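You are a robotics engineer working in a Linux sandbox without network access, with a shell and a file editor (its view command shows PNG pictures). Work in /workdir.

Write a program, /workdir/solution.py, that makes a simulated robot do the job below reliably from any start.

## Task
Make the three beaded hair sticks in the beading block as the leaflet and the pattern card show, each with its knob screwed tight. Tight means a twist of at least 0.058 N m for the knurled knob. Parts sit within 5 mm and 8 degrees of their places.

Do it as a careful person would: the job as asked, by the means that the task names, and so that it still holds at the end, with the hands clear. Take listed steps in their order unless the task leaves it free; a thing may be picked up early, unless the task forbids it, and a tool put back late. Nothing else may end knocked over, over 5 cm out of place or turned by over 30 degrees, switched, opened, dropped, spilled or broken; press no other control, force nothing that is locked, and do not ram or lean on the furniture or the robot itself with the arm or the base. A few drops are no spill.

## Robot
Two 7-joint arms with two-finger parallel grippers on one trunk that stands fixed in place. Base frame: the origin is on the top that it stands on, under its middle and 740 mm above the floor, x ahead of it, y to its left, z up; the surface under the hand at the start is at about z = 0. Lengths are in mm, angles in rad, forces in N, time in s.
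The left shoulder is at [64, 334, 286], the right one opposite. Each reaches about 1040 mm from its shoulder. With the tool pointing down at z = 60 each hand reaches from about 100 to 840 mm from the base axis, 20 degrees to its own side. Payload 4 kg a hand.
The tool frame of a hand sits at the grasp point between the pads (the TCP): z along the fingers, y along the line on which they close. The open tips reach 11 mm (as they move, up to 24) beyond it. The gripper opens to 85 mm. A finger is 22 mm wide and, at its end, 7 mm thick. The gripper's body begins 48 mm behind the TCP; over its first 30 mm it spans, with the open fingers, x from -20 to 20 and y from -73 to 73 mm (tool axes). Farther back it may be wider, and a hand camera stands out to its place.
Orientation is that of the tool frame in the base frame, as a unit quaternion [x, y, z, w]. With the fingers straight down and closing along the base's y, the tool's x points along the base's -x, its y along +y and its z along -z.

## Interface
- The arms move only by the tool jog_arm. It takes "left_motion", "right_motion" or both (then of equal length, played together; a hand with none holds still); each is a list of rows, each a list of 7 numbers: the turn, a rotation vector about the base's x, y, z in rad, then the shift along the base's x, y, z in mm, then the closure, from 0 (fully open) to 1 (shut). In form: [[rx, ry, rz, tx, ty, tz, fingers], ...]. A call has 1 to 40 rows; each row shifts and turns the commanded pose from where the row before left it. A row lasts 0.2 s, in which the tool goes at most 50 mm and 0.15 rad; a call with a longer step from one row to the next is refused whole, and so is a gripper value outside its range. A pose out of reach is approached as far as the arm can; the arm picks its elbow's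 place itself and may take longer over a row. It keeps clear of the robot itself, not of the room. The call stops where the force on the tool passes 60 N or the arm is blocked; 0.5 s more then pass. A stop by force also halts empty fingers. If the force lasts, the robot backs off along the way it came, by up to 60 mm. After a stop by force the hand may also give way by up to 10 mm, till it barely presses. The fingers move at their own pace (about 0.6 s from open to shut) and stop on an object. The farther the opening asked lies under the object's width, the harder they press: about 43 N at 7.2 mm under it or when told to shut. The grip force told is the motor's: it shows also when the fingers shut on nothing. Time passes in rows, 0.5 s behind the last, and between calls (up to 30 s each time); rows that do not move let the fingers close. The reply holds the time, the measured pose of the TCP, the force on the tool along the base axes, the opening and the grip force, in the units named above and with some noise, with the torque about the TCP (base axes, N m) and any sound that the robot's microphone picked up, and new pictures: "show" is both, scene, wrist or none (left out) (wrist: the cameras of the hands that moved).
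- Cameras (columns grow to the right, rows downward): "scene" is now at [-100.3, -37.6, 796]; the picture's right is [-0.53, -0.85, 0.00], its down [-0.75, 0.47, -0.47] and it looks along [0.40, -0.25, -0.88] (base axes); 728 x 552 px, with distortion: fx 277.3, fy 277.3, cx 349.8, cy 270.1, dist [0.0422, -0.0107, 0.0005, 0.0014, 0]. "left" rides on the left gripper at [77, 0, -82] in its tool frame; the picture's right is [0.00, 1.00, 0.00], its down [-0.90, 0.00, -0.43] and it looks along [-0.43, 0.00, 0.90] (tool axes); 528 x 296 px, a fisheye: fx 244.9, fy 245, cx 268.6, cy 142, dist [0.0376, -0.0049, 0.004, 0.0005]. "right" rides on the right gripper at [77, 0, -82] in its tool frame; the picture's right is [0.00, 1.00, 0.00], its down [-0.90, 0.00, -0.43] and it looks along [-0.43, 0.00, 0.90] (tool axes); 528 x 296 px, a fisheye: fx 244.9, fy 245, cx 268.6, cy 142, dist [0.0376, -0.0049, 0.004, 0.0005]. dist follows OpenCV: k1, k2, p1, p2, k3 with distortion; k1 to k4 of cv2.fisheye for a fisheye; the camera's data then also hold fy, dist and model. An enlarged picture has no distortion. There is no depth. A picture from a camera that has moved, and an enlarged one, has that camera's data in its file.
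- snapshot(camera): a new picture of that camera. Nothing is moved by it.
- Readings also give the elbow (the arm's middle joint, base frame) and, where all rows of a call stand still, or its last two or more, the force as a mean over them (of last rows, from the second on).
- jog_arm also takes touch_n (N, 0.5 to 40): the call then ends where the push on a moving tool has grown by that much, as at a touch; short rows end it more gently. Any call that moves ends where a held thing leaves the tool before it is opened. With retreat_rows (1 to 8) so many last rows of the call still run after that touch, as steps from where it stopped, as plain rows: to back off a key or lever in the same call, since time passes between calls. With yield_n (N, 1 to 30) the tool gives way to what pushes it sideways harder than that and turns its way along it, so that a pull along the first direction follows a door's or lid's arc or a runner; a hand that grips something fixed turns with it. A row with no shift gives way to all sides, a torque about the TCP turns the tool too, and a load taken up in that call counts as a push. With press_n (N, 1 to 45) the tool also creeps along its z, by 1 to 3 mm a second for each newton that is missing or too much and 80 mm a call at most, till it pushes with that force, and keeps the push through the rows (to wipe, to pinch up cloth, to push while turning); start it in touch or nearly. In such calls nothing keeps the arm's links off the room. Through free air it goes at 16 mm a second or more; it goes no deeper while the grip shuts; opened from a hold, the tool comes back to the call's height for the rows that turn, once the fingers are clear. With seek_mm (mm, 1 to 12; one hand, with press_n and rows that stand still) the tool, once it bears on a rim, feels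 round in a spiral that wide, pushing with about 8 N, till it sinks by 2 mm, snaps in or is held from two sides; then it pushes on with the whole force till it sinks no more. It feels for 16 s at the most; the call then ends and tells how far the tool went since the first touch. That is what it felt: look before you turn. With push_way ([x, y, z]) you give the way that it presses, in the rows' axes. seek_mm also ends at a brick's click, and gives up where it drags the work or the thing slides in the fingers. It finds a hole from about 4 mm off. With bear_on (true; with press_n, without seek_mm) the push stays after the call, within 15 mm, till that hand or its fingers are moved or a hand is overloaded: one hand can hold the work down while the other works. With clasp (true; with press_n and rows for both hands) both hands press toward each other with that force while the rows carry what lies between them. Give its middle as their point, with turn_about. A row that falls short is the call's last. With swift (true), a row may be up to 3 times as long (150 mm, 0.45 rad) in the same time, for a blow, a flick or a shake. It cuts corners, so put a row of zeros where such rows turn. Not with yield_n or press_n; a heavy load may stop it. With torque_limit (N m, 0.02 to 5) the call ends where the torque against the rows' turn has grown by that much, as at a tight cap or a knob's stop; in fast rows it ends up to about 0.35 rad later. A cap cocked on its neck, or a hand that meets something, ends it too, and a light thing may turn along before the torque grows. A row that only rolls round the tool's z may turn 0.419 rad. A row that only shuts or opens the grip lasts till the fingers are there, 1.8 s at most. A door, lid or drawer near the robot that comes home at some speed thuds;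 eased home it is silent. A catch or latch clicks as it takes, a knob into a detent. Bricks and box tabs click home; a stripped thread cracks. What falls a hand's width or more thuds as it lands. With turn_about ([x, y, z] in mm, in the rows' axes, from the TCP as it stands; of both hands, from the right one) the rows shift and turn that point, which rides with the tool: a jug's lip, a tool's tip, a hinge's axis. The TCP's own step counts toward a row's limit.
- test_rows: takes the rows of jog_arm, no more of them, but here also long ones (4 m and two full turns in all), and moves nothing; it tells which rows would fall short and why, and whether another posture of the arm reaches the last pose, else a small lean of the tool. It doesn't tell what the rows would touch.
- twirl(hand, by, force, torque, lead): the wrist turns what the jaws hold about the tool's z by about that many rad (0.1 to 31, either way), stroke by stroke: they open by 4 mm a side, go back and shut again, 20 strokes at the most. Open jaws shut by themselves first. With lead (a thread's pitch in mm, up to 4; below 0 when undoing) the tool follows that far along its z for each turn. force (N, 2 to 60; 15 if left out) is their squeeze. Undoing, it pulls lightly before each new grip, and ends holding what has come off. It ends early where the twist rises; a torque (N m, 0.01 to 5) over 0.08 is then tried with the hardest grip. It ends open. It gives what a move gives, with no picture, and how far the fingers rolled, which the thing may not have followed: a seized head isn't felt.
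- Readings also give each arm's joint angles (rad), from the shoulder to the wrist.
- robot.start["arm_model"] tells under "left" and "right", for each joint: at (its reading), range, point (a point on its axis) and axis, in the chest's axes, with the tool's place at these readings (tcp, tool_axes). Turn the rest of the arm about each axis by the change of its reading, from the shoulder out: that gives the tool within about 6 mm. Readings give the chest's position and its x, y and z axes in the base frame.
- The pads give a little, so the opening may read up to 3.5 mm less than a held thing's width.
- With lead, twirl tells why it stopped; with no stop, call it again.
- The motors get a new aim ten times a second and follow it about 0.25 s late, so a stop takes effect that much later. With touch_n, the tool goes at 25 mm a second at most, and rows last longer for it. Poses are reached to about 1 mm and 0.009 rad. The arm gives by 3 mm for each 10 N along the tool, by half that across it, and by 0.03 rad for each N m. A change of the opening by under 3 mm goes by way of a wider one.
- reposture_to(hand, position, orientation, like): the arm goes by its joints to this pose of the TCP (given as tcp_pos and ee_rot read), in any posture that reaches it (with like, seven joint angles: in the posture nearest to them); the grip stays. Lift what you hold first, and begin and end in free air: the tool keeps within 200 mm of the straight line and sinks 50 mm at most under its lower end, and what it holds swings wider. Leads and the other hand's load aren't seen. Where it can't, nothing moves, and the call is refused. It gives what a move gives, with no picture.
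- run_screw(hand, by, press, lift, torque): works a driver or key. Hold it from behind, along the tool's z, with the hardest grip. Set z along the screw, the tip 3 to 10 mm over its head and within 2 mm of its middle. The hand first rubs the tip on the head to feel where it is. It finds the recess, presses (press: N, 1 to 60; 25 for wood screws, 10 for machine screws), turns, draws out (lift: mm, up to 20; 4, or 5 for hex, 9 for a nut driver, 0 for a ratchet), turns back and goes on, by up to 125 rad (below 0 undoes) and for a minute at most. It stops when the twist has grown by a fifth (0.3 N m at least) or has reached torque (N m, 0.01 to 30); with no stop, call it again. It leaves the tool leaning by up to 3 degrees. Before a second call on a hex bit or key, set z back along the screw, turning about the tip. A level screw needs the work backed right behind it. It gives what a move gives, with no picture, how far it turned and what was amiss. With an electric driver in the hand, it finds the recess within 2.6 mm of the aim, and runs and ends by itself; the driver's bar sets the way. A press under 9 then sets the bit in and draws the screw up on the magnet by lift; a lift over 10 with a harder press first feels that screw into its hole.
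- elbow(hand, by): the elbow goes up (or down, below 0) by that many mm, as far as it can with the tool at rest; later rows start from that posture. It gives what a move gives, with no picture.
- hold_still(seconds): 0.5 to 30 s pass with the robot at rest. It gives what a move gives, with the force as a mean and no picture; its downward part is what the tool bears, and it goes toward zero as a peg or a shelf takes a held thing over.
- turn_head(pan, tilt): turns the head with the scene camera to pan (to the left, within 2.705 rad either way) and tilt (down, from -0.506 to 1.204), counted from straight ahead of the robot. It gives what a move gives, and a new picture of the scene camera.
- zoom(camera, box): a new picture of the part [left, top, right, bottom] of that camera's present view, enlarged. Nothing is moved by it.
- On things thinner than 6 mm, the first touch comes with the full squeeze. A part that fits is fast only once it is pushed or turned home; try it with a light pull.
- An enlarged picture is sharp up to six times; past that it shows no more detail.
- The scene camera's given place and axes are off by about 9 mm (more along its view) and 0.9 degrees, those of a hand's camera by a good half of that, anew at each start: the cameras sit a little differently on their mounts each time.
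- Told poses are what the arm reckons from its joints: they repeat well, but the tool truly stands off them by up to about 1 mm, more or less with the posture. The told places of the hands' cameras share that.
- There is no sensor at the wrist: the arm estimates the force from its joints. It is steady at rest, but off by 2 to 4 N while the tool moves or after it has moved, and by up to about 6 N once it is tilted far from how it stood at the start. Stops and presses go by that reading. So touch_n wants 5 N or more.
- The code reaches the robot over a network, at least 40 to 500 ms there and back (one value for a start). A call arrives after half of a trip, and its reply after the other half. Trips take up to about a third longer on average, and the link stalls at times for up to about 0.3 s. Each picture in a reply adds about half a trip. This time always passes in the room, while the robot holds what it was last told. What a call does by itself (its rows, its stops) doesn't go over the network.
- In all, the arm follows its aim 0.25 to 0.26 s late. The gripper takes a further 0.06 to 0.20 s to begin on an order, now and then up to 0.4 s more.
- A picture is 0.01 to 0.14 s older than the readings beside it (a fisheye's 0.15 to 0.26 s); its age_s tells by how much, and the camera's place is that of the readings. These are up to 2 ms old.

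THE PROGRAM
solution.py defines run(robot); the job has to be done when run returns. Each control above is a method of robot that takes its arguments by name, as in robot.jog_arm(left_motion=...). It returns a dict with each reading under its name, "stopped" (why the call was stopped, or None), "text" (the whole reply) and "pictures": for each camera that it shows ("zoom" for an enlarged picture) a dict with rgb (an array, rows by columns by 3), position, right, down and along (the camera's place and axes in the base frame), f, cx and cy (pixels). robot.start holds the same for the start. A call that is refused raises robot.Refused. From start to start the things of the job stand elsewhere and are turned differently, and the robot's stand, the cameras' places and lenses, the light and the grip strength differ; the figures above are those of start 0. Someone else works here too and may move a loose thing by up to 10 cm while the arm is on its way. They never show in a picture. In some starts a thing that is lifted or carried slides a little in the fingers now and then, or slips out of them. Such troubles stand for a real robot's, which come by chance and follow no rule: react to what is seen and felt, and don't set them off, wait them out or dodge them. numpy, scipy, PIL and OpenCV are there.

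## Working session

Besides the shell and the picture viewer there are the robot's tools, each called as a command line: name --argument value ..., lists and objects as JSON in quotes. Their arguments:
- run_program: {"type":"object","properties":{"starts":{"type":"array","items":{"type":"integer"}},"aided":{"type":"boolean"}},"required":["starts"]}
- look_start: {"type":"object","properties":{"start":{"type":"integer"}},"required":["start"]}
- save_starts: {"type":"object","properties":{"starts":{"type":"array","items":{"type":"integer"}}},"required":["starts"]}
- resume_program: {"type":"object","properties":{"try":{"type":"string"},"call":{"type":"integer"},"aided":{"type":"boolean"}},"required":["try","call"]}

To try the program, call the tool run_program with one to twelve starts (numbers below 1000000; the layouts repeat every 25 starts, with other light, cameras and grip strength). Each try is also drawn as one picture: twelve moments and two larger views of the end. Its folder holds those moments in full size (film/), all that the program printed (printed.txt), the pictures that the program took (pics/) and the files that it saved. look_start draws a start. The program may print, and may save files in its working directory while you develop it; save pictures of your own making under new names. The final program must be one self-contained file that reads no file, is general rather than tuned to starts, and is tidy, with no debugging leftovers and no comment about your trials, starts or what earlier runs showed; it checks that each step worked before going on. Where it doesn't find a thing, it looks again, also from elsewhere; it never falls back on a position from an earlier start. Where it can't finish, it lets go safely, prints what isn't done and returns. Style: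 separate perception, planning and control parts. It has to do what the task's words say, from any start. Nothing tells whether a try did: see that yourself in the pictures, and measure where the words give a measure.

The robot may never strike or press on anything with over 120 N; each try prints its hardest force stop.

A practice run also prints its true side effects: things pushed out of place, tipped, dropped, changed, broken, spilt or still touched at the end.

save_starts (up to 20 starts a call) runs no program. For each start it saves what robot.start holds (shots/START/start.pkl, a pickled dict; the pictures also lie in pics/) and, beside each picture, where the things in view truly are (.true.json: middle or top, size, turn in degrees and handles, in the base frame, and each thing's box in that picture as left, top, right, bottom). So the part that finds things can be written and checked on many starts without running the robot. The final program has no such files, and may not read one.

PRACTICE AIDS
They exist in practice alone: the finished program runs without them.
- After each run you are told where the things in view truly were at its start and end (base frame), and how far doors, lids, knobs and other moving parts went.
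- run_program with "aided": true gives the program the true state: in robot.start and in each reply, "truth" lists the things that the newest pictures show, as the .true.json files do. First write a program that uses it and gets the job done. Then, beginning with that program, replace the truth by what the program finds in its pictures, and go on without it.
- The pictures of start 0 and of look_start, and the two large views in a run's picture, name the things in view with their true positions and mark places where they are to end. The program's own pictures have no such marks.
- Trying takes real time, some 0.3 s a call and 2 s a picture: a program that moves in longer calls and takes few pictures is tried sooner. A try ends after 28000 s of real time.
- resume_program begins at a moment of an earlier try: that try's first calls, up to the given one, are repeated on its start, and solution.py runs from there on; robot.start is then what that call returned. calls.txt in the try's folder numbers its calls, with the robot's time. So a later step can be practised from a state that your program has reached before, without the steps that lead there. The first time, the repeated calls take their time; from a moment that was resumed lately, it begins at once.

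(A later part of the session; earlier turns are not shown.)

```bash
cd /workdir; cat dev/src/30_control.py dev/src/40_survey.py
```

```text
# ======================================================================================
# Control
# ======================================================================================

class Blocked(Trouble):
    """The robot will not go a planned way."""


class Hand:
    """One arm with its gripper and its camera."""
    WIDEST, EMPTY = 85.0, 5.0

    def __init__(self, robot, side):
        self.robot, self.side = robot, side
        self.arm = Arm(robot.start, side)
        self.closure = 0.0
        self.load = None
        self.strain = np.zeros(3)
        self._read(robot.start)
        self.aim = self.pose
        self.seat = np.eye(4)
        self.lens = robot.start["pictures"][side]

    def _read(self, reply):
        self.pose = np.eye(4)
        self.pose[:3, :3] = Rotation.from_quat(reply[f"{self.side}_ee_rot"]).as_matrix()
        self.pose[:3, 3] = reply[f"{self.side}_tcp_pos"]
        self.joints = np.array(reply[f"{self.side}_joint angles"])
        self.opening = reply[f"{self.side}_opening"]
        self.force, self.squeeze = np.array(reply[f"{self.side}_ft_force"]), reply[f"{self.side}_grasp_force"]
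        self.settled = False
        return reply["stopped"]

    def solids(self):
        """The arm as it stands, for the other one to keep clear of."""
        solids = [*self.arm.column(), *self.arm.links(self.joints), *hand_boxes(self.pose, self.opening)]
        if self.load is not None:
            solids.append(Box(self.pose @ self.load.pose, self.load.half, self.load.pad))
        return solids

    # ---- Moving ----

    def rows_to(self, goals, step, turn=0.14):
        poses = [self.aim]
        for goal in goals:
            poses += between(poses[-1], goal, step, turn)
        return [[*turn, *shift, self.closure] for shift, turn in map(step_between, poses, poses[1:])]

    def jog(self, rows, **options):
        """Play rows, and give the reason if they were stopped."""
        rows = np.array(rows, float)
        stopped = self._read(self.robot.jog_arm(**{f"{self.side}_motion": rows.tolist()}, **options))
        self.closure, passed = rows[-1, 6], [self.aim]
        for row in rows:
            passed.append(moved(passed[-1], row[3:6], row[:3]))
        self.aim = passed[-1]
        shift, turn = step_between(self.aim, self.pose)
        if stopped or norm(shift) > 2.5 or norm(turn) > 0.03:
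            self.aim = self.pose
        return stopped

    def glide(self, *goals, step=45.0):
        """Straight through free air."""
        rows = self.rows_to(goals, step)
        for first in range(0, len(rows), 40):
            if stopped := self.jog(rows[first:first + 40]):
                raise Trouble(f"the {self.side} hand was stopped: {stopped}")
        if norm(self.pose[:3, 3] - goals[-1][:3, 3]) > 5:
            raise Blocked(f"the {self.side} hand fell short")

    def line_up(self, goal):
        """Straight to a pose, and once more by what is still missing."""
        self.glide(goal, goal, goal, step=12)
        missing = goal[:3, 3] - self.pose[:3, 3]
        if norm(missing[:2]) > 0.45:
            self.glide(moved(self.aim, 0.7 * at_height(missing, 0)))

    def feel_to(self, goal, step, force):
        """Straight on until the tool touches something; give how much of the way is left."""
        start = self.aim
        way = goal[:3, 3] - start[:3, 3]
        stopped = self.jog(self.rows_to([goal], max(step, norm(way) / 39)), touch_n=force)
        left = (goal[:3, 3] - self.pose[:3, 3]) @ unit(way)
        if stopped and "row's line" in stopped:
            self.aim = moved(goal, -left * unit(way))
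        self.check_load()
        return left

    def bear(self, force):
        """Press what is held to the side, in small steps, until it resists with that much more force."""
        aim, way, still = self.aim, self.aim[:3, 1], [0, 0, 0, 0, 0, 0, self.closure]
        self.wait()
        before = self.force
        while (before - self.force) @ way < force and norm(self.strain) < 20:
            self.strain = self.strain + 1.5 * way
            if self.jog([[0, 0, 0, *(1.5 * way), self.closure], still, still]):
                self.strain = np.zeros(3)
                raise Trouble(f"the {self.side} hand was stopped")
        self.aim = aim

    def ease(self):
        """Take back all that `bear` has pressed."""
        aim, back, self.strain = self.aim, -self.strain, np.zeros(3)
        if back.any() and not self.jog([[0, 0, 0, *(back / 6), self.closure]] * 6):
            self.aim = aim

    def can_go(self, way):
        rows = np.array(self.rows_to(way, 1000, 3)).tolist()
        return "short" not in self.robot.test_rows(**{f"{self.side}_motion": rows})["text"]

    def swing(self, joints, goal=None, splits=3):
        """By the joints to a posture.  With a load the robot may refuse a long swing, and take it in halves."""
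        goal = self.arm.place(joints)[2][0] if goal is None else goal
        try:
            stopped = self._read(self.robot.reposture_to(
                hand=self.side, position=goal[:3, 3].tolist(), like=joints.tolist(),
                orientation=Rotation.from_matrix(goal[:3, :3]).as_quat().tolist()))
        except self.robot.Refused as refusal:
            if self.load is None or not splits:
                raise Blocked(f"the {self.side} arm finds no way: {refusal}") from refusal
            self.swing((self.joints + joints) / 2, splits=splits - 1)
            self.swing(joints, goal, splits - 1)
            return
        self.aim = self.pose if stopped else goal
        if stopped:
            raise Trouble(f"the {self.side} hand was stopped: {stopped}")

    # ---- Gripping ----

    def closure_for(self, opening):
        return 1 - min(opening, self.WIDEST) / self.WIDEST

    def open_to(self, opening):
        if abs(self.closure_for(opening) - self.closure) * self.WIDEST > 0.5:
            self.jog([[0, 0, 0, 0, 0, 0, self.closure_for(opening)]])
        self.load = None

    def grip(self, least, most):
        """Shut the fingers, and tell whether they stopped on something of that width."""
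        self.jog([[0, 0, 0, 0, 0, 0, 1]])
        return least - 3.5 < self.opening < most + 1.5

    def check_load(self):
        if self.load is not None and self.opening < self.EMPTY:
            self.load = None
            raise Trouble(f"something slipped out of the {self.side} hand")

    def has_lost_load(self):
        """After a step has gone wrong: give the fingers time to close, and tell whether they are empty."""
        if self.load is not None:
            self.wait()
            self.load = self.load if self.opening > self.EMPTY else None
        return self.load is None

    def twirl(self, **arguments):
        """Turn what is between the fingers stroke by stroke, and give the reason if that ended early."""
        stopped = self._read(self.robot.twirl(hand=self.side, **arguments))
        self.aim, self.closure = self.pose, self.closure_for(self.opening)
        return stopped

    def wait(self):
        self._read(self.robot.hold_still(seconds=0.5))
        self.settled = True

    # ---- Looking ----

    def _picture(self, control, name, **arguments):
        if not self.settled:
            self.wait()
        return View(control(camera=self.side, **arguments)["pictures"][name], self.seat)

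    def look(self):
        return self._picture(self.robot.snapshot, self.side)

    def enlarge(self, centre, side):
        size = np.array(self.lens["rgb"].shape[1::-1])
        side = int(np.clip(side, size[0] / 6, size[1]))
        corner = np.clip(np.subtract(centre, side / 2), 0, size - side).astype(int)
        return self._picture(self.robot.zoom, "zoom", box=[*corner.tolist(), *(corner + side).tolist()])

    def close_up(self, points, margin):
        """An enlarged view of the points, with a margin in mm around them.

        Its place is reckoned from the tool's, so that what it shows is true relative to the fingers.
        """
        camera = Camera(self.lens, self.seat, self.pose @ CAMERA_MOUNT)
        points = np.atleast_2d(points)
        pixels, spare = camera.project(points), margin * np.array([[camera.scale(point)] for point in points])
        low, high = (pixels - spare).min(0), (pixels + spare).max(0)
        view = self.enlarge((low + high) / 2, max(high - low))
        view.told = moved(view.told, (self.pose - view.told @ inverse(CAMERA_MOUNT))[:3, 3])
        return view

    def scan(self):
        """The wide view, and its upper middle enlarged in two halves."""
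        height, width = self.lens["rgb"].shape[:2]
        return [self.look(), *(self.enlarge((width * part, 0), 0.64 * height) for part in (0.34, 0.66))]


class Station:
    """The robot at its bench: it takes either hand along planned ways, clear of all that is known."""

    def __init__(self, robot):
        self.robot = robot
        self.left, self.right = Hand(robot, "left"), Hand(robot, "right")
        self.bench = None
        self.shunned = []

    def planner(self, hand, but=None):
        """A planner for which all is in the way but one thing."""
        bench, other = self.bench, self.left if hand is self.right else self.right
        behind = carry(inverse(bench.block), self.left.arm.shoulder)[1] + 120
        walls = [Box.spanning(bench.block, (-1500, behind, 0), (1500, 1500, 2000)),
                 Box.spanning(bench.block, (bench.SPAN[0][1] + 10, -1500, 0), (1500, 1500, 2000))]
        solids = [*bench.obstacles(but), *HEAD_STAND, *walls, *hand.arm.column(), *other.solids()]
        floors, is_part = [bench.table()], isinstance(but, Part)
        (floors if is_part and but.is_on_block else solids).append(bench.block_box())
        if bench.mat:
            is_beside = is_part and bench.mat.inside(but.place) < -but.shape.radius - 1
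            (solids if is_beside else floors).append(bench.mat.box)
        return Planner(hand.arm, hand.joints, solids, floors)

    def shun(self, plan):
        """Keep from trying the like of a plan that has just failed."""
        self.shunned.append(plan.way[-1])

    def is_shunned(self, plan):
        steps = (step_between(pose, plan.way[-1]) for pose in self.shunned)
        return any(norm(shift) < 25 and norm(turn) < 0.3 for shift, turn in steps)

    def reach(self, hand, plans, stage=0, but=None):
        """Take a hand to that stage of the first plan which the robot accepts, and give the plan."""
        for plan in itertools.islice(itertools.filterfalse(self.is_shunned, plans), 8):
            try:
                self._enter(hand, plan, stage, but)
                return plan
            except Blocked:
                hand.check_load()
        raise Blocked(f"the {hand.side} hand has no way to where it is needed")

    def _enter(self, hand, plan, stage, but):
        opening = hand.opening if hand.load else max(hand.opening, plan.opening)
        first = stage
        if not self.planner(hand, but).is_straight_on(hand.aim, plan.way[stage], plan.joints[stage], opening, hand.load):
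            route = self.planner(hand).route(plan.joints[0], hand.opening, hand.load)
            if route is None:
                raise Blocked("no route")
            for joints in route[:-1]:
                hand.swing(joints)
            hand.swing(route[-1], plan.way[0])
            first = 1
        if plan.way[first:] and not hand.can_go(plan.way[first:]):
            raise Blocked("out of reach")
        if hand.load is None:
            hand.open_to(plan.opening)
        if first <= stage:
            hand.glide(*plan.way[first:stage + 1])
        hand.check_load()

    def go_to(self, hand, *stations, opening=Hand.WIDEST):
        """Take a hand to one of some stations, each given as for Bench.pose; tell whether it got there."""
        poses = [self.bench.pose(*station) for station in stations]
        if any(np.allclose(pose, hand.aim, atol=0.01) for pose in poses):
            return True
        try:
            self.reach(hand, plans_to(self.planner(hand), poses, opening))
        except Blocked:
            return False
        return True

    def back_out(self, hand):
        """Draw a hand from a tight place, back along its fingers and upwards; tell whether that gave it more room."""
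        gap = functools.partial(self.planner(hand).hand_gap, opening=hand.opening, load=hand.load)
        present, ways = gap(hand.aim), []
        for back, rise in itertools.product((35, 70), (0, 60, 130)):
            clear = backed(hand.aim, back)
            way = between(hand.aim, clear, 12, 1) + between(clear, moved(clear, rise * UP), 20, 1)
            if gap(way) > present - 3 and gap(way[-1]) > present + 5:
                ways.append(way)
        if ways:
            hand.glide(*max(ways, key=lambda way: gap(way[-1])))
        return bool(ways)


# ======================================================================================
# The job
# ======================================================================================

class Survey:
    """Looks the bench over.  Its stations are tool poses about the block: x, y, z, facing, lean."""
    BOARD_STATIONS = [(370, -90, 340, -90, -20), (190, -90, 340, -90, -20), (10, -90, 340, -90, -20)]
    TABLE_STATIONS = [(20, -150, 330, -90), (370, -150, 330, -90), (370, 20, 330, 90), (20, 20, 330, 90)]
    STICK_STATION = (-130, 10, 330, 0)
    HOLE_STATIONS = {"right": [(10, 0, 200, 90), (0, 0, 130, 90), (20, 0, 150, 0), (10, -10, 130, -80),
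                               (20, -30, 200, -80)],
                     "left": [(-60, 10, 190, -55), (-60, 10, 170, 0, 20), (-40, 0, 130, 0, 45), (-30, 10, 150, 55, 10)]}
    SHIFTS = [(0, 0, 0), (60, -30, 20), (-50, -50, 40)]
    REST = {"left": [(-380, 290, 430, 0), (-450, 250, 450, 0)],
            "right": [(90, -150, 200, -90, -35), (120, -150, 240, -90, -30)]}

    def __init__(self, station):
        self.station = station
        self.left, self.right = station.left, station.right
        self.shifts = itertools.cycle(self.SHIFTS)

    @property
    def bench(self):
        return self.station.bench

    def visit(self, hand, stations, shift=(0, 0, 0)):
        """Go to each station that can be reached, and pause there."""
        for station in stations:
            if self.station.go_to(hand, (*np.add(station[:3], shift), *station[3:])):
                yield station

    def rest(self, hand):
        while not self.station.go_to(hand, *self.REST[hand.side], opening=60):
            if not self.station.back_out(hand):
                raise Trouble(f"the {hand.side} hand cannot get out of the way")

    def run(self):
        """Find everything, and read the pattern."""
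        self.station.bench = bench = Bench(self.find_block())
        for hand in (self.left, self.right):
            hand.glide(moved(hand.aim, np.clip(380 - hand.aim[2, 3], 0, 80) * UP))
        self.rest(self.left)
        board_views = self.find_boards()
        views = self.scan_table()
        wide_views = [view for view in board_views + views if view.fisheye]
        bench.block = self.calibrate(self.right, wide_views, doubt=20)
        if len(boards := find_boards(board_views)) == 2:
            bench.boards = boards
        holes = carry(bench.block, HOLES if numbered_forwards(wide_views, bench.block) else HOLES[::-1])
        bench.stacks = [Stack(at_height(hole, BLOCK_SIZE[2]), wanted)
                        for hole, wanted in zip(holes, self.read_card(board_views))]
        self.rest(self.right)
        stick_views = [self.left.look() for _ in self.visit(self.left, [self.STICK_STATION])]
        self.calibrate(self.left, stick_views, doubt=0.7)
        self.note_sticks(stick_views + views)
        bench.cradle = [stick.cradle() for stick in bench.sticks]
        self.note_parts(views)

    def find_block(self):
        robot, ahead = self.station.robot, (400, -100)
        pictures = itertools.chain(
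            robot.start["pictures"].values(),
            (robot.turn_head(pan=pan, tilt=tilt)["pictures"]["scene"] for tilt in (1.1, 0.8) for pan in (-0.8, -0.2, 0.4)))
        for picture in pictures:
            if (block := find_block(View(picture, np.eye(4)), ahead, 650)) is not None:
                return block
        raise Trouble("the beading block is not to be seen")

    def find_boards(self):
        views = []
        for shift in self.SHIFTS:
            views += [self.right.look() for _ in self.visit(self.right, self.BOARD_STATIONS[::-1], shift)]
            self.bench.boards = find_boards(views)
            if len(self.bench.boards) == 2:
                return views
        raise Trouble("the leaflet and the pattern card are not both to be seen")

    def read_card(self, views):
        for shift in [*self.SHIFTS, None]:
            if pattern := find_pattern(views, self.bench.boards):
                return pattern
            if shift:
                views = [view for _ in self.visit(self.right, self.BOARD_STATIONS, shift) for view in self.right.scan()]
        raise Trouble("the pattern card cannot be read")

    def calibrate(self, hand, far_views, doubt):
        """Find how the hand's camera sits, from the block's holes; give the block's frame."""
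        bench, views = self.bench, []
        if doubt > 1 and (block := find_block(far_views[-1], bench.block[:3, 3], 170)) is not None:
            bench.block = block
        for shift in self.SHIFTS:
            views += [hand.look() for _ in self.visit(hand, self.HOLE_STATIONS[hand.side], np.multiply(shift, 0.4))]
            if (block := calibrate(far_views + views, bench.block, doubt)) is not None:
                return block
        raise Trouble(f"the {hand.side} camera does not make out the block's holes")

    def note_sticks(self, views):
        bench, views = self.bench, [view for view in views if view.fisheye]
        solids = [board.box() for board in bench.boards] + [box for stack in bench.stacks for box in stack.solids()]
        bench.sticks = []
        for view in views:
            if len(bench.sticks) < bench.empty_holes:
                bench.sticks += [stick for stick in spot_sticks(view, views, bench.area(2), solids)
                                 if not any(map(stick.is_near, bench.sticks))]

    def hiding_things(self):
        columns = self.left.arm.column() + self.right.arm.column()
        return [self.bench.block_box(), *self.bench.tall_things(), *HEAD_STAND, *columns]

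    def note_parts(self, views):
        bench = self.bench
        bench.mat = bench.mat or find_mat([view for view in views if view.fisheye], bench.area(1.5))
        parts = spot_parts(views, bench.area(1.5), self.hiding_things(), bench.mat)
        bench.parts = [part for part in parts if part.votes > 1 or part.is_sure]

    def note_parts_around(self, views, place, reach):
        area = grid(frame(at_height(place, 0)), (-reach, reach), (-reach, reach), 1.5)
        self.bench.note(part for part in spot_parts(views, area, self.hiding_things(), self.bench.mat)
                        if part.is_sure or part.votes > 1)

    def scan_table(self):
        """Views of the whole table, from other places each time."""
        shift = next(self.shifts)
        return [view for _ in self.visit(self.right, self.TABLE_STATIONS, shift) for view in self.right.scan()]

    def search_parts(self):
        """Look for all parts again; one that has fallen may also be on the block."""
        bench, views = self.bench, self.scan_table()
        self.note_parts(views)
        bench.note(part for part in spot_parts(views, bench.block_top(1.5), self.hiding_things(), None)
                   if part.votes > 1 and bench.block_box().distance(at_height(part.place, 20)) < 0)

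    def search_sticks(self):
        self.rest(self.left)
        views = self.scan_table()
        self.rest(self.right)
        near_views = [self.left.look() for _ in self.visit(self.left, [self.STICK_STATION], next(self.shifts))]
        self.note_sticks(near_views + views)
        self.note_parts(views)
```

```bash
cd /workdir; cat dev/src/41_job.py dev/src/43_run.py
```

```text
def persist(station, step, tries):
    """Do a step, and again in other ways for as long as it runs into trouble."""
    station.shunned.clear()
    for attempt in range(1, tries + 1):
        try:
            return step()
        except Trouble as trouble:
            if attempt == tries:
                raise
            print(f"trying again: {trouble}")
            for hand in (station.left, station.right):
                hand.has_lost_load()
    return None


def pick_up(station, hand, plan, widths, load):
    """From the near stage of a plan: go in, grip, and come out again.  Gives the thing's pose in the tool."""
    hover, near, grip = plan.way
    try:
        short = hand.feel_to(grip, 5, 8)
        if short > 2.5:
            short = hand.feel_to(grip, 2, 6)
        if short > 2.5:
            station.shun(plan)
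            raise Trouble("something is in the way of the fingers")
        if not hand.grip(*widths):
            hand.open_to(plan.opening)
            raise Trouble("the fingers did not shut on what they went for")
        off = carry(inverse(hand.pose), grip[:3, 3]) * (1, 0, 1)
        hand.load = load
        return moved(plan.held, off)
    finally:
        hand.glide(near, hover, step=30)


class Sticks:
    """The left hand's work: it takes a stick by the collar and stands it in a hole.

    A stick that has fallen where this hand cannot take it is first laid ready by the right one.
    """

    def __init__(self, station, survey):
        self.station, self.survey = station, survey
        self.hand, self.helper = station.left, station.right
        self.held = None

    def stand(self, stack):
        station, hand = self.station, self.hand
        if hand.load is None:
            stick = self.choose() if self.helper.load is None else self.lay_ready(stack)
            try:
                self.take(hand, stick, self.cost_of_standing(stack, stick))
            except Blocked:
                stick.is_awkward = True
                if station.bench.in_cradle(stick):
                    raise
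                self.survey.rest(hand)
                self.take(self.helper, stick, lambda held: 0)
                stick = self.lay_ready(stack)
                self.take(hand, stick, self.cost_of_standing(stack, stick))
        self.insert(stack)

    def cost_of_standing(self, stack, stick=None):
        return functools.partial(standing_cost, self.station.planner(self.hand, stick), stack.hole)

    def choose(self):
        """The middle stick first, which makes room for the hand; then the one by the right arm."""
        bench = self.station.bench
        if len(bench.sticks) < bench.empty_holes or all(stick.is_awkward for stick in bench.sticks):
            self.survey.search_sticks()
        row = sorted((stick for stick in bench.sticks if not stick.is_awkward),
                     key=lambda stick: apart(stick.pose[:3, 3], self.helper.arm.shoulder))
        if not row:
            raise Trouble("no stick is to be seen")
        return row[1 if len(row) > 2 else 0]

    def take(self, hand, stick, sequel_cost):
        station, views = self.station, []

        def plans(rise=0.0):
            return stick_grasp_plans(station.planner(hand, stick), moved(stick.pose, rise * UP), sequel_cost)

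        for stage, rise in enumerate((max(CRADLE_HEIGHT - stick.pose[2, 3], 0), 0)):
            station.reach(hand, plans(rise), stage, stick)
            views.append(hand.close_up(carry(stick.pose, [(0, 0, POINT * (1 - 0.6 * stage)), (0, 0, TIP)]), 15))
            if (pose := measure_stick(stick, views)) is None:
                station.bench.sticks.remove(stick)
                raise Trouble("the stick is not where it was")
            stick.pose, stick.seen_from = pose, views[-1].eye
        plan = station.reach(hand, plans(), 1, stick)
        try:
            self.held = pick_up(station, hand, plan, (SHAFT_WIDTH, 2 * COLLAR), stick_box(plan.held))
        finally:
            if hand.load is not None:
                station.bench.sticks.remove(stick)

    def put_down(self, hand, suits=lambda pose: True):
        station = self.station
        plan = station.reach(hand, stick_laying_plans(station.planner(hand), station.bench, self.held, suits), 1)
        try:
            hand.feel_to(plan.way[2], 2, 6)
            hand.open_to(plan.opening)
            pose = hand.pose @ self.held
            station.bench.sticks.append(Stick(pose, pose[:3, 3] + 200 * UP))
        finally:
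            hand.glide(plan.way[0], step=25)

    def lay_ready(self, stack):
        """Lay the stick that the right hand holds where the left can take it to a hole, and give it."""
        taker, sequel_cost = self.station.planner(self.hand), self.cost_of_standing(stack)
        self.put_down(self.helper, lambda pose: any(stick_grasp_plans(taker, pose, sequel_cost)))
        self.survey.rest(self.helper)
        return self.station.bench.sticks[-1]

    def insert(self, stack):
        station, hand = self.station, self.hand
        self.survey.rest(self.helper)
        for nudge in [(0, 0, 0), (0, 0, 0), (3, 0, 0), (-3, 0, 0), (0, 3, 0), (0, -3, 0)]:
            station.reach(hand, standing_plans(station.planner(hand), stack.hole, self.held), 1)
            self.measure()
            plan = station.reach(hand, standing_plans(station.planner(hand), stack.hole + nudge, self.held), 1)
            _, above, seated, *away = plan.way
            stack.standing = self.goes_in(seated)
            if stack.standing or hand.has_lost_load():
                hand.open_to(plan.opening)
                hand.glide(*away, step=25)
                break
            hand.glide(above, step=20)
        stack.standing = stack.standing or hand.load is None and self.has_dropped_in(stack)
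        if not stack.standing:
            raise Trouble("the stick is not in its hole")

    def goes_in(self, seated):
        """Lower the stick, and tell whether it went down to the hole's bottom without leaving the fingers."""
        try:
            left = self.hand.feel_to(moved(seated, 10 * UP), 3.5, 10) + 10
            return left < HOLE_DEPTH - 15 and self.hand.feel_to(seated, 1.5, 10) < 7
        except Trouble:
            return False

    def has_dropped_in(self, stack):
        return measure_tip(self.helper.close_up(stack.tip, 20), stack.hole, stack.bare) is not None

    def measure(self):
        """Find how the stick sits in the fingers, from the hand's own camera and from the side."""
        hand = self.hand
        own = hand.look()
        ends = carry(hand.pose @ self.held, [(0, 0, POINT), (0, 0, TIP)])
        fit = measure_held_stick(self.held, hand.pose, [own, self.helper.close_up(ends, 25)])
        if fit.quality > 0.25:
            self.held, hand.load = fit.pose, stick_box(fit.pose)


class Picker:
    """A hand's work on the table: it takes a bead or a knob, stands it on a free spot, or pushes it."""

    def __init__(self, station, survey, hand):
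        self.station, self.survey, self.hand = station, survey, hand
        self.colour = self.held = None

    @property
    def shape(self):
        return KIT[self.colour]

    def examine(self, part, plan, views):
        """Add a close view of a part, and bring its pose up to date."""
        bench, wanted = self.station.bench, part.colour
        views.append(self.hand.close_up(part.place, 25))
        found = measure_part(part, views, bench.mat)
        if found is None:
            bench.forget(part)
            self.hand.glide(plan.way[0])
            self.survey.note_parts_around([self.hand.look(), self.hand.close_up(part.place, 125)], part.place, 140)
            if any(apart(other.place, part.place) < 8 for other in bench.parts):
                self.station.shun(plan)
            raise Trouble(f"the {wanted} part is not where it was")
        part.colour, part.fit = found
        part.place = part.fit.place
        self.survey.note_parts_around(views[-1:], part.place, 60)
        if part.colour != wanted:
            raise Trouble(f"the part is {part.colour}, not {wanted}")

    def take(self, part):
        """Pick a part up, and tell whether it stood upright and is held square."""
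        station, hand, views = self.station, self.hand, []
        plan = station.reach(hand, look_plans(station.planner(hand, part), part.place, 28.0), 0, part)
        for _ in range(2):
            self.examine(part, plan, views)
            plan = station.reach(hand, grasp_plans(station.planner(hand, part), part.fit), 1, part)
        shape, centre = part.shape, plan.held[:3, 3]
        load = Box.rod(centre - UP, centre + UP, shape.radius)
        try:
            self.held = pick_up(station, hand, plan, (min(shape.width, plan.opening - 12), plan.opening - 7), load)
            self.colour = part.colour
        finally:
            if hand.load is not None:
                station.bench.forget(part)
        return is_upright(part.fit.pose) and plan.way[-1][2, 2] < -0.995 and is_square(shape, self.held)

    def put_down(self):
        station, hand = self.station, self.hand
        if hand.load is None:
            return
        planner = station.planner(hand)
        spots = free_spots(station.bench, planner, station.right.arm, hand.pose[:3, 3])
        lean = math.atan2(hand.pose[2, 0], -hand.pose[2, 2])
        plan = station.reach(hand, laying_plans(planner, spots, self.shape, self.held, lean, hand.opening + 12), 1)
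        try:
            if hand.feel_to(plan.way[2], 2, 6) > 2.5:
                hand.feel_to(moved(plan.way[2], UP), 1, 8)
            hand.open_to(plan.opening)
            station.bench.parts.append(Part(self.colour, carry(hand.pose, self.held[:3, 3]), votes=100))
        finally:
            hand.glide(plan.way[0], step=25)

    def push(self, part):
        """Push a part to where the fingers have more room round it."""
        station, hand = self.station, self.hand
        plan = station.reach(hand, pushing_plans(station.planner(hand, part), part), 1, part)
        hover, near, start, end = plan.way
        station.shun(plan)
        if hand.feel_to(start, 5, 8) < 2.5:
            pushed = max(PUSH - hand.feel_to(end, 3, 8), 0)
            part.place, part.fit = part.place + pushed * unit(step_between(start, end)[0]), None
            hand.glide(start, step=20)
        hand.glide(near, hover, step=30)


class Supply:
    """Gets a bead or a knob into the right hand so that it stands upright in the fingers.

    A part that lies, leans or can be taken only at a slant is first stood on a free spot;
    the left hand does that for one which the right hand cannot get at.  One that neither
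    hand can grip is pushed out of its corner.
    """

    def __init__(self, station, survey):
        self.station, self.survey = station, survey
        self.picker, self.helper = Picker(station, survey, station.right), Picker(station, survey, station.left)

    def fetch(self, colour):
        for _ in range(6):
            if self.go_for(colour):
                return
        raise Trouble(f"a {colour} part will not stand upright")

    def go_for(self, colour):
        """Work on a part by the first means for which there is room; tell whether it is now ready in the hand."""
        for means, picker in itertools.product((Picker.take, Picker.push), (self.picker, self.helper)):
            other = self.helper if picker is self.picker else self.picker
            other.put_down()
            self.survey.rest(other.hand)
            picker.put_down()
            part = self.choose(colour)
            try:
                return means(picker, part) and picker is self.picker
            except Blocked:
                pass
        self.station.bench.forget(part)
        raise Trouble(f"neither hand can get at the {colour} part")

    def choose(self, colour):
        bench = self.station.bench
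        if all(part.colour != colour for part in bench.parts):
            self.survey.search_parts()
        same = [part for part in bench.parts if alike(part.colour, colour) and (part.colour == colour or not part.fit)]
        if not same:
            raise Trouble(f"no {colour} part is to be seen")
        return max(same, key=lambda part: (part.colour == colour, part.votes))


class Job:
    """The leaflet's steps in their order: the sticks, the beads layer by layer, then the knobs."""

    def __init__(self, robot):
        self.station = station = Station(robot)
        self.survey = Survey(station)
        self.sticks, self.supply = Sticks(station, self.survey), Supply(station, self.survey)
        self.threading = Threading(station, self.survey, self.supply)
        self.screwing = Screwing(station, self.survey, self.threading)

    @property
    def stacks(self):
        return self.station.bench.stacks if self.station.bench else []

    def build(self):
        station = self.station
        persist(station, self.survey.run, 2)
        for stack in sorted(self.stacks, key=lambda stack: -apart(stack.hole, station.left.arm.shoulder)):
            persist(station, functools.partial(self.sticks.stand, stack), 8)
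        for _ in range(BEADS_PER_STICK):
            for stack in self.stacks:
                persist(station, functools.partial(self.threading.add_bead, stack), 8)
        for stack in self.stacks:
            persist(station, functools.partial(self.screwing.add_knob, stack), 8)

    def clear_away(self):
        """Lay down what the hands still hold, and take them away from the work."""
        station = self.station
        has_sticks = all(stack.standing for stack in self.stacks)
        for picker in (self.supply.helper, self.supply.picker):
            hand = picker.hand
            try:
                if hand.load is not None:
                    persist(station, picker.put_down if has_sticks else functools.partial(self.sticks.put_down, hand), 2)
                if station.bench:
                    self.survey.rest(hand)
            except (Trouble, station.robot.Refused) as trouble:
                print(f"the {hand.side} hand stays where it is: {trouble}")

    def report(self):
        if not self.stacks:
            print("not done: none of the sticks is begun")
        for number, stack in enumerate(self.stacks, 1):
            undone = stack.undone()
            print(f"stick {number} is not done: {', '.join(undone)}" if undone else f"stick {number} is done")


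def run(robot):
    job = Job(robot)
    try:
        job.build()
    except (Trouble, robot.Refused) as trouble:
        print(f"giving up: {trouble}")
    job.clear_away()
    job.report()
```

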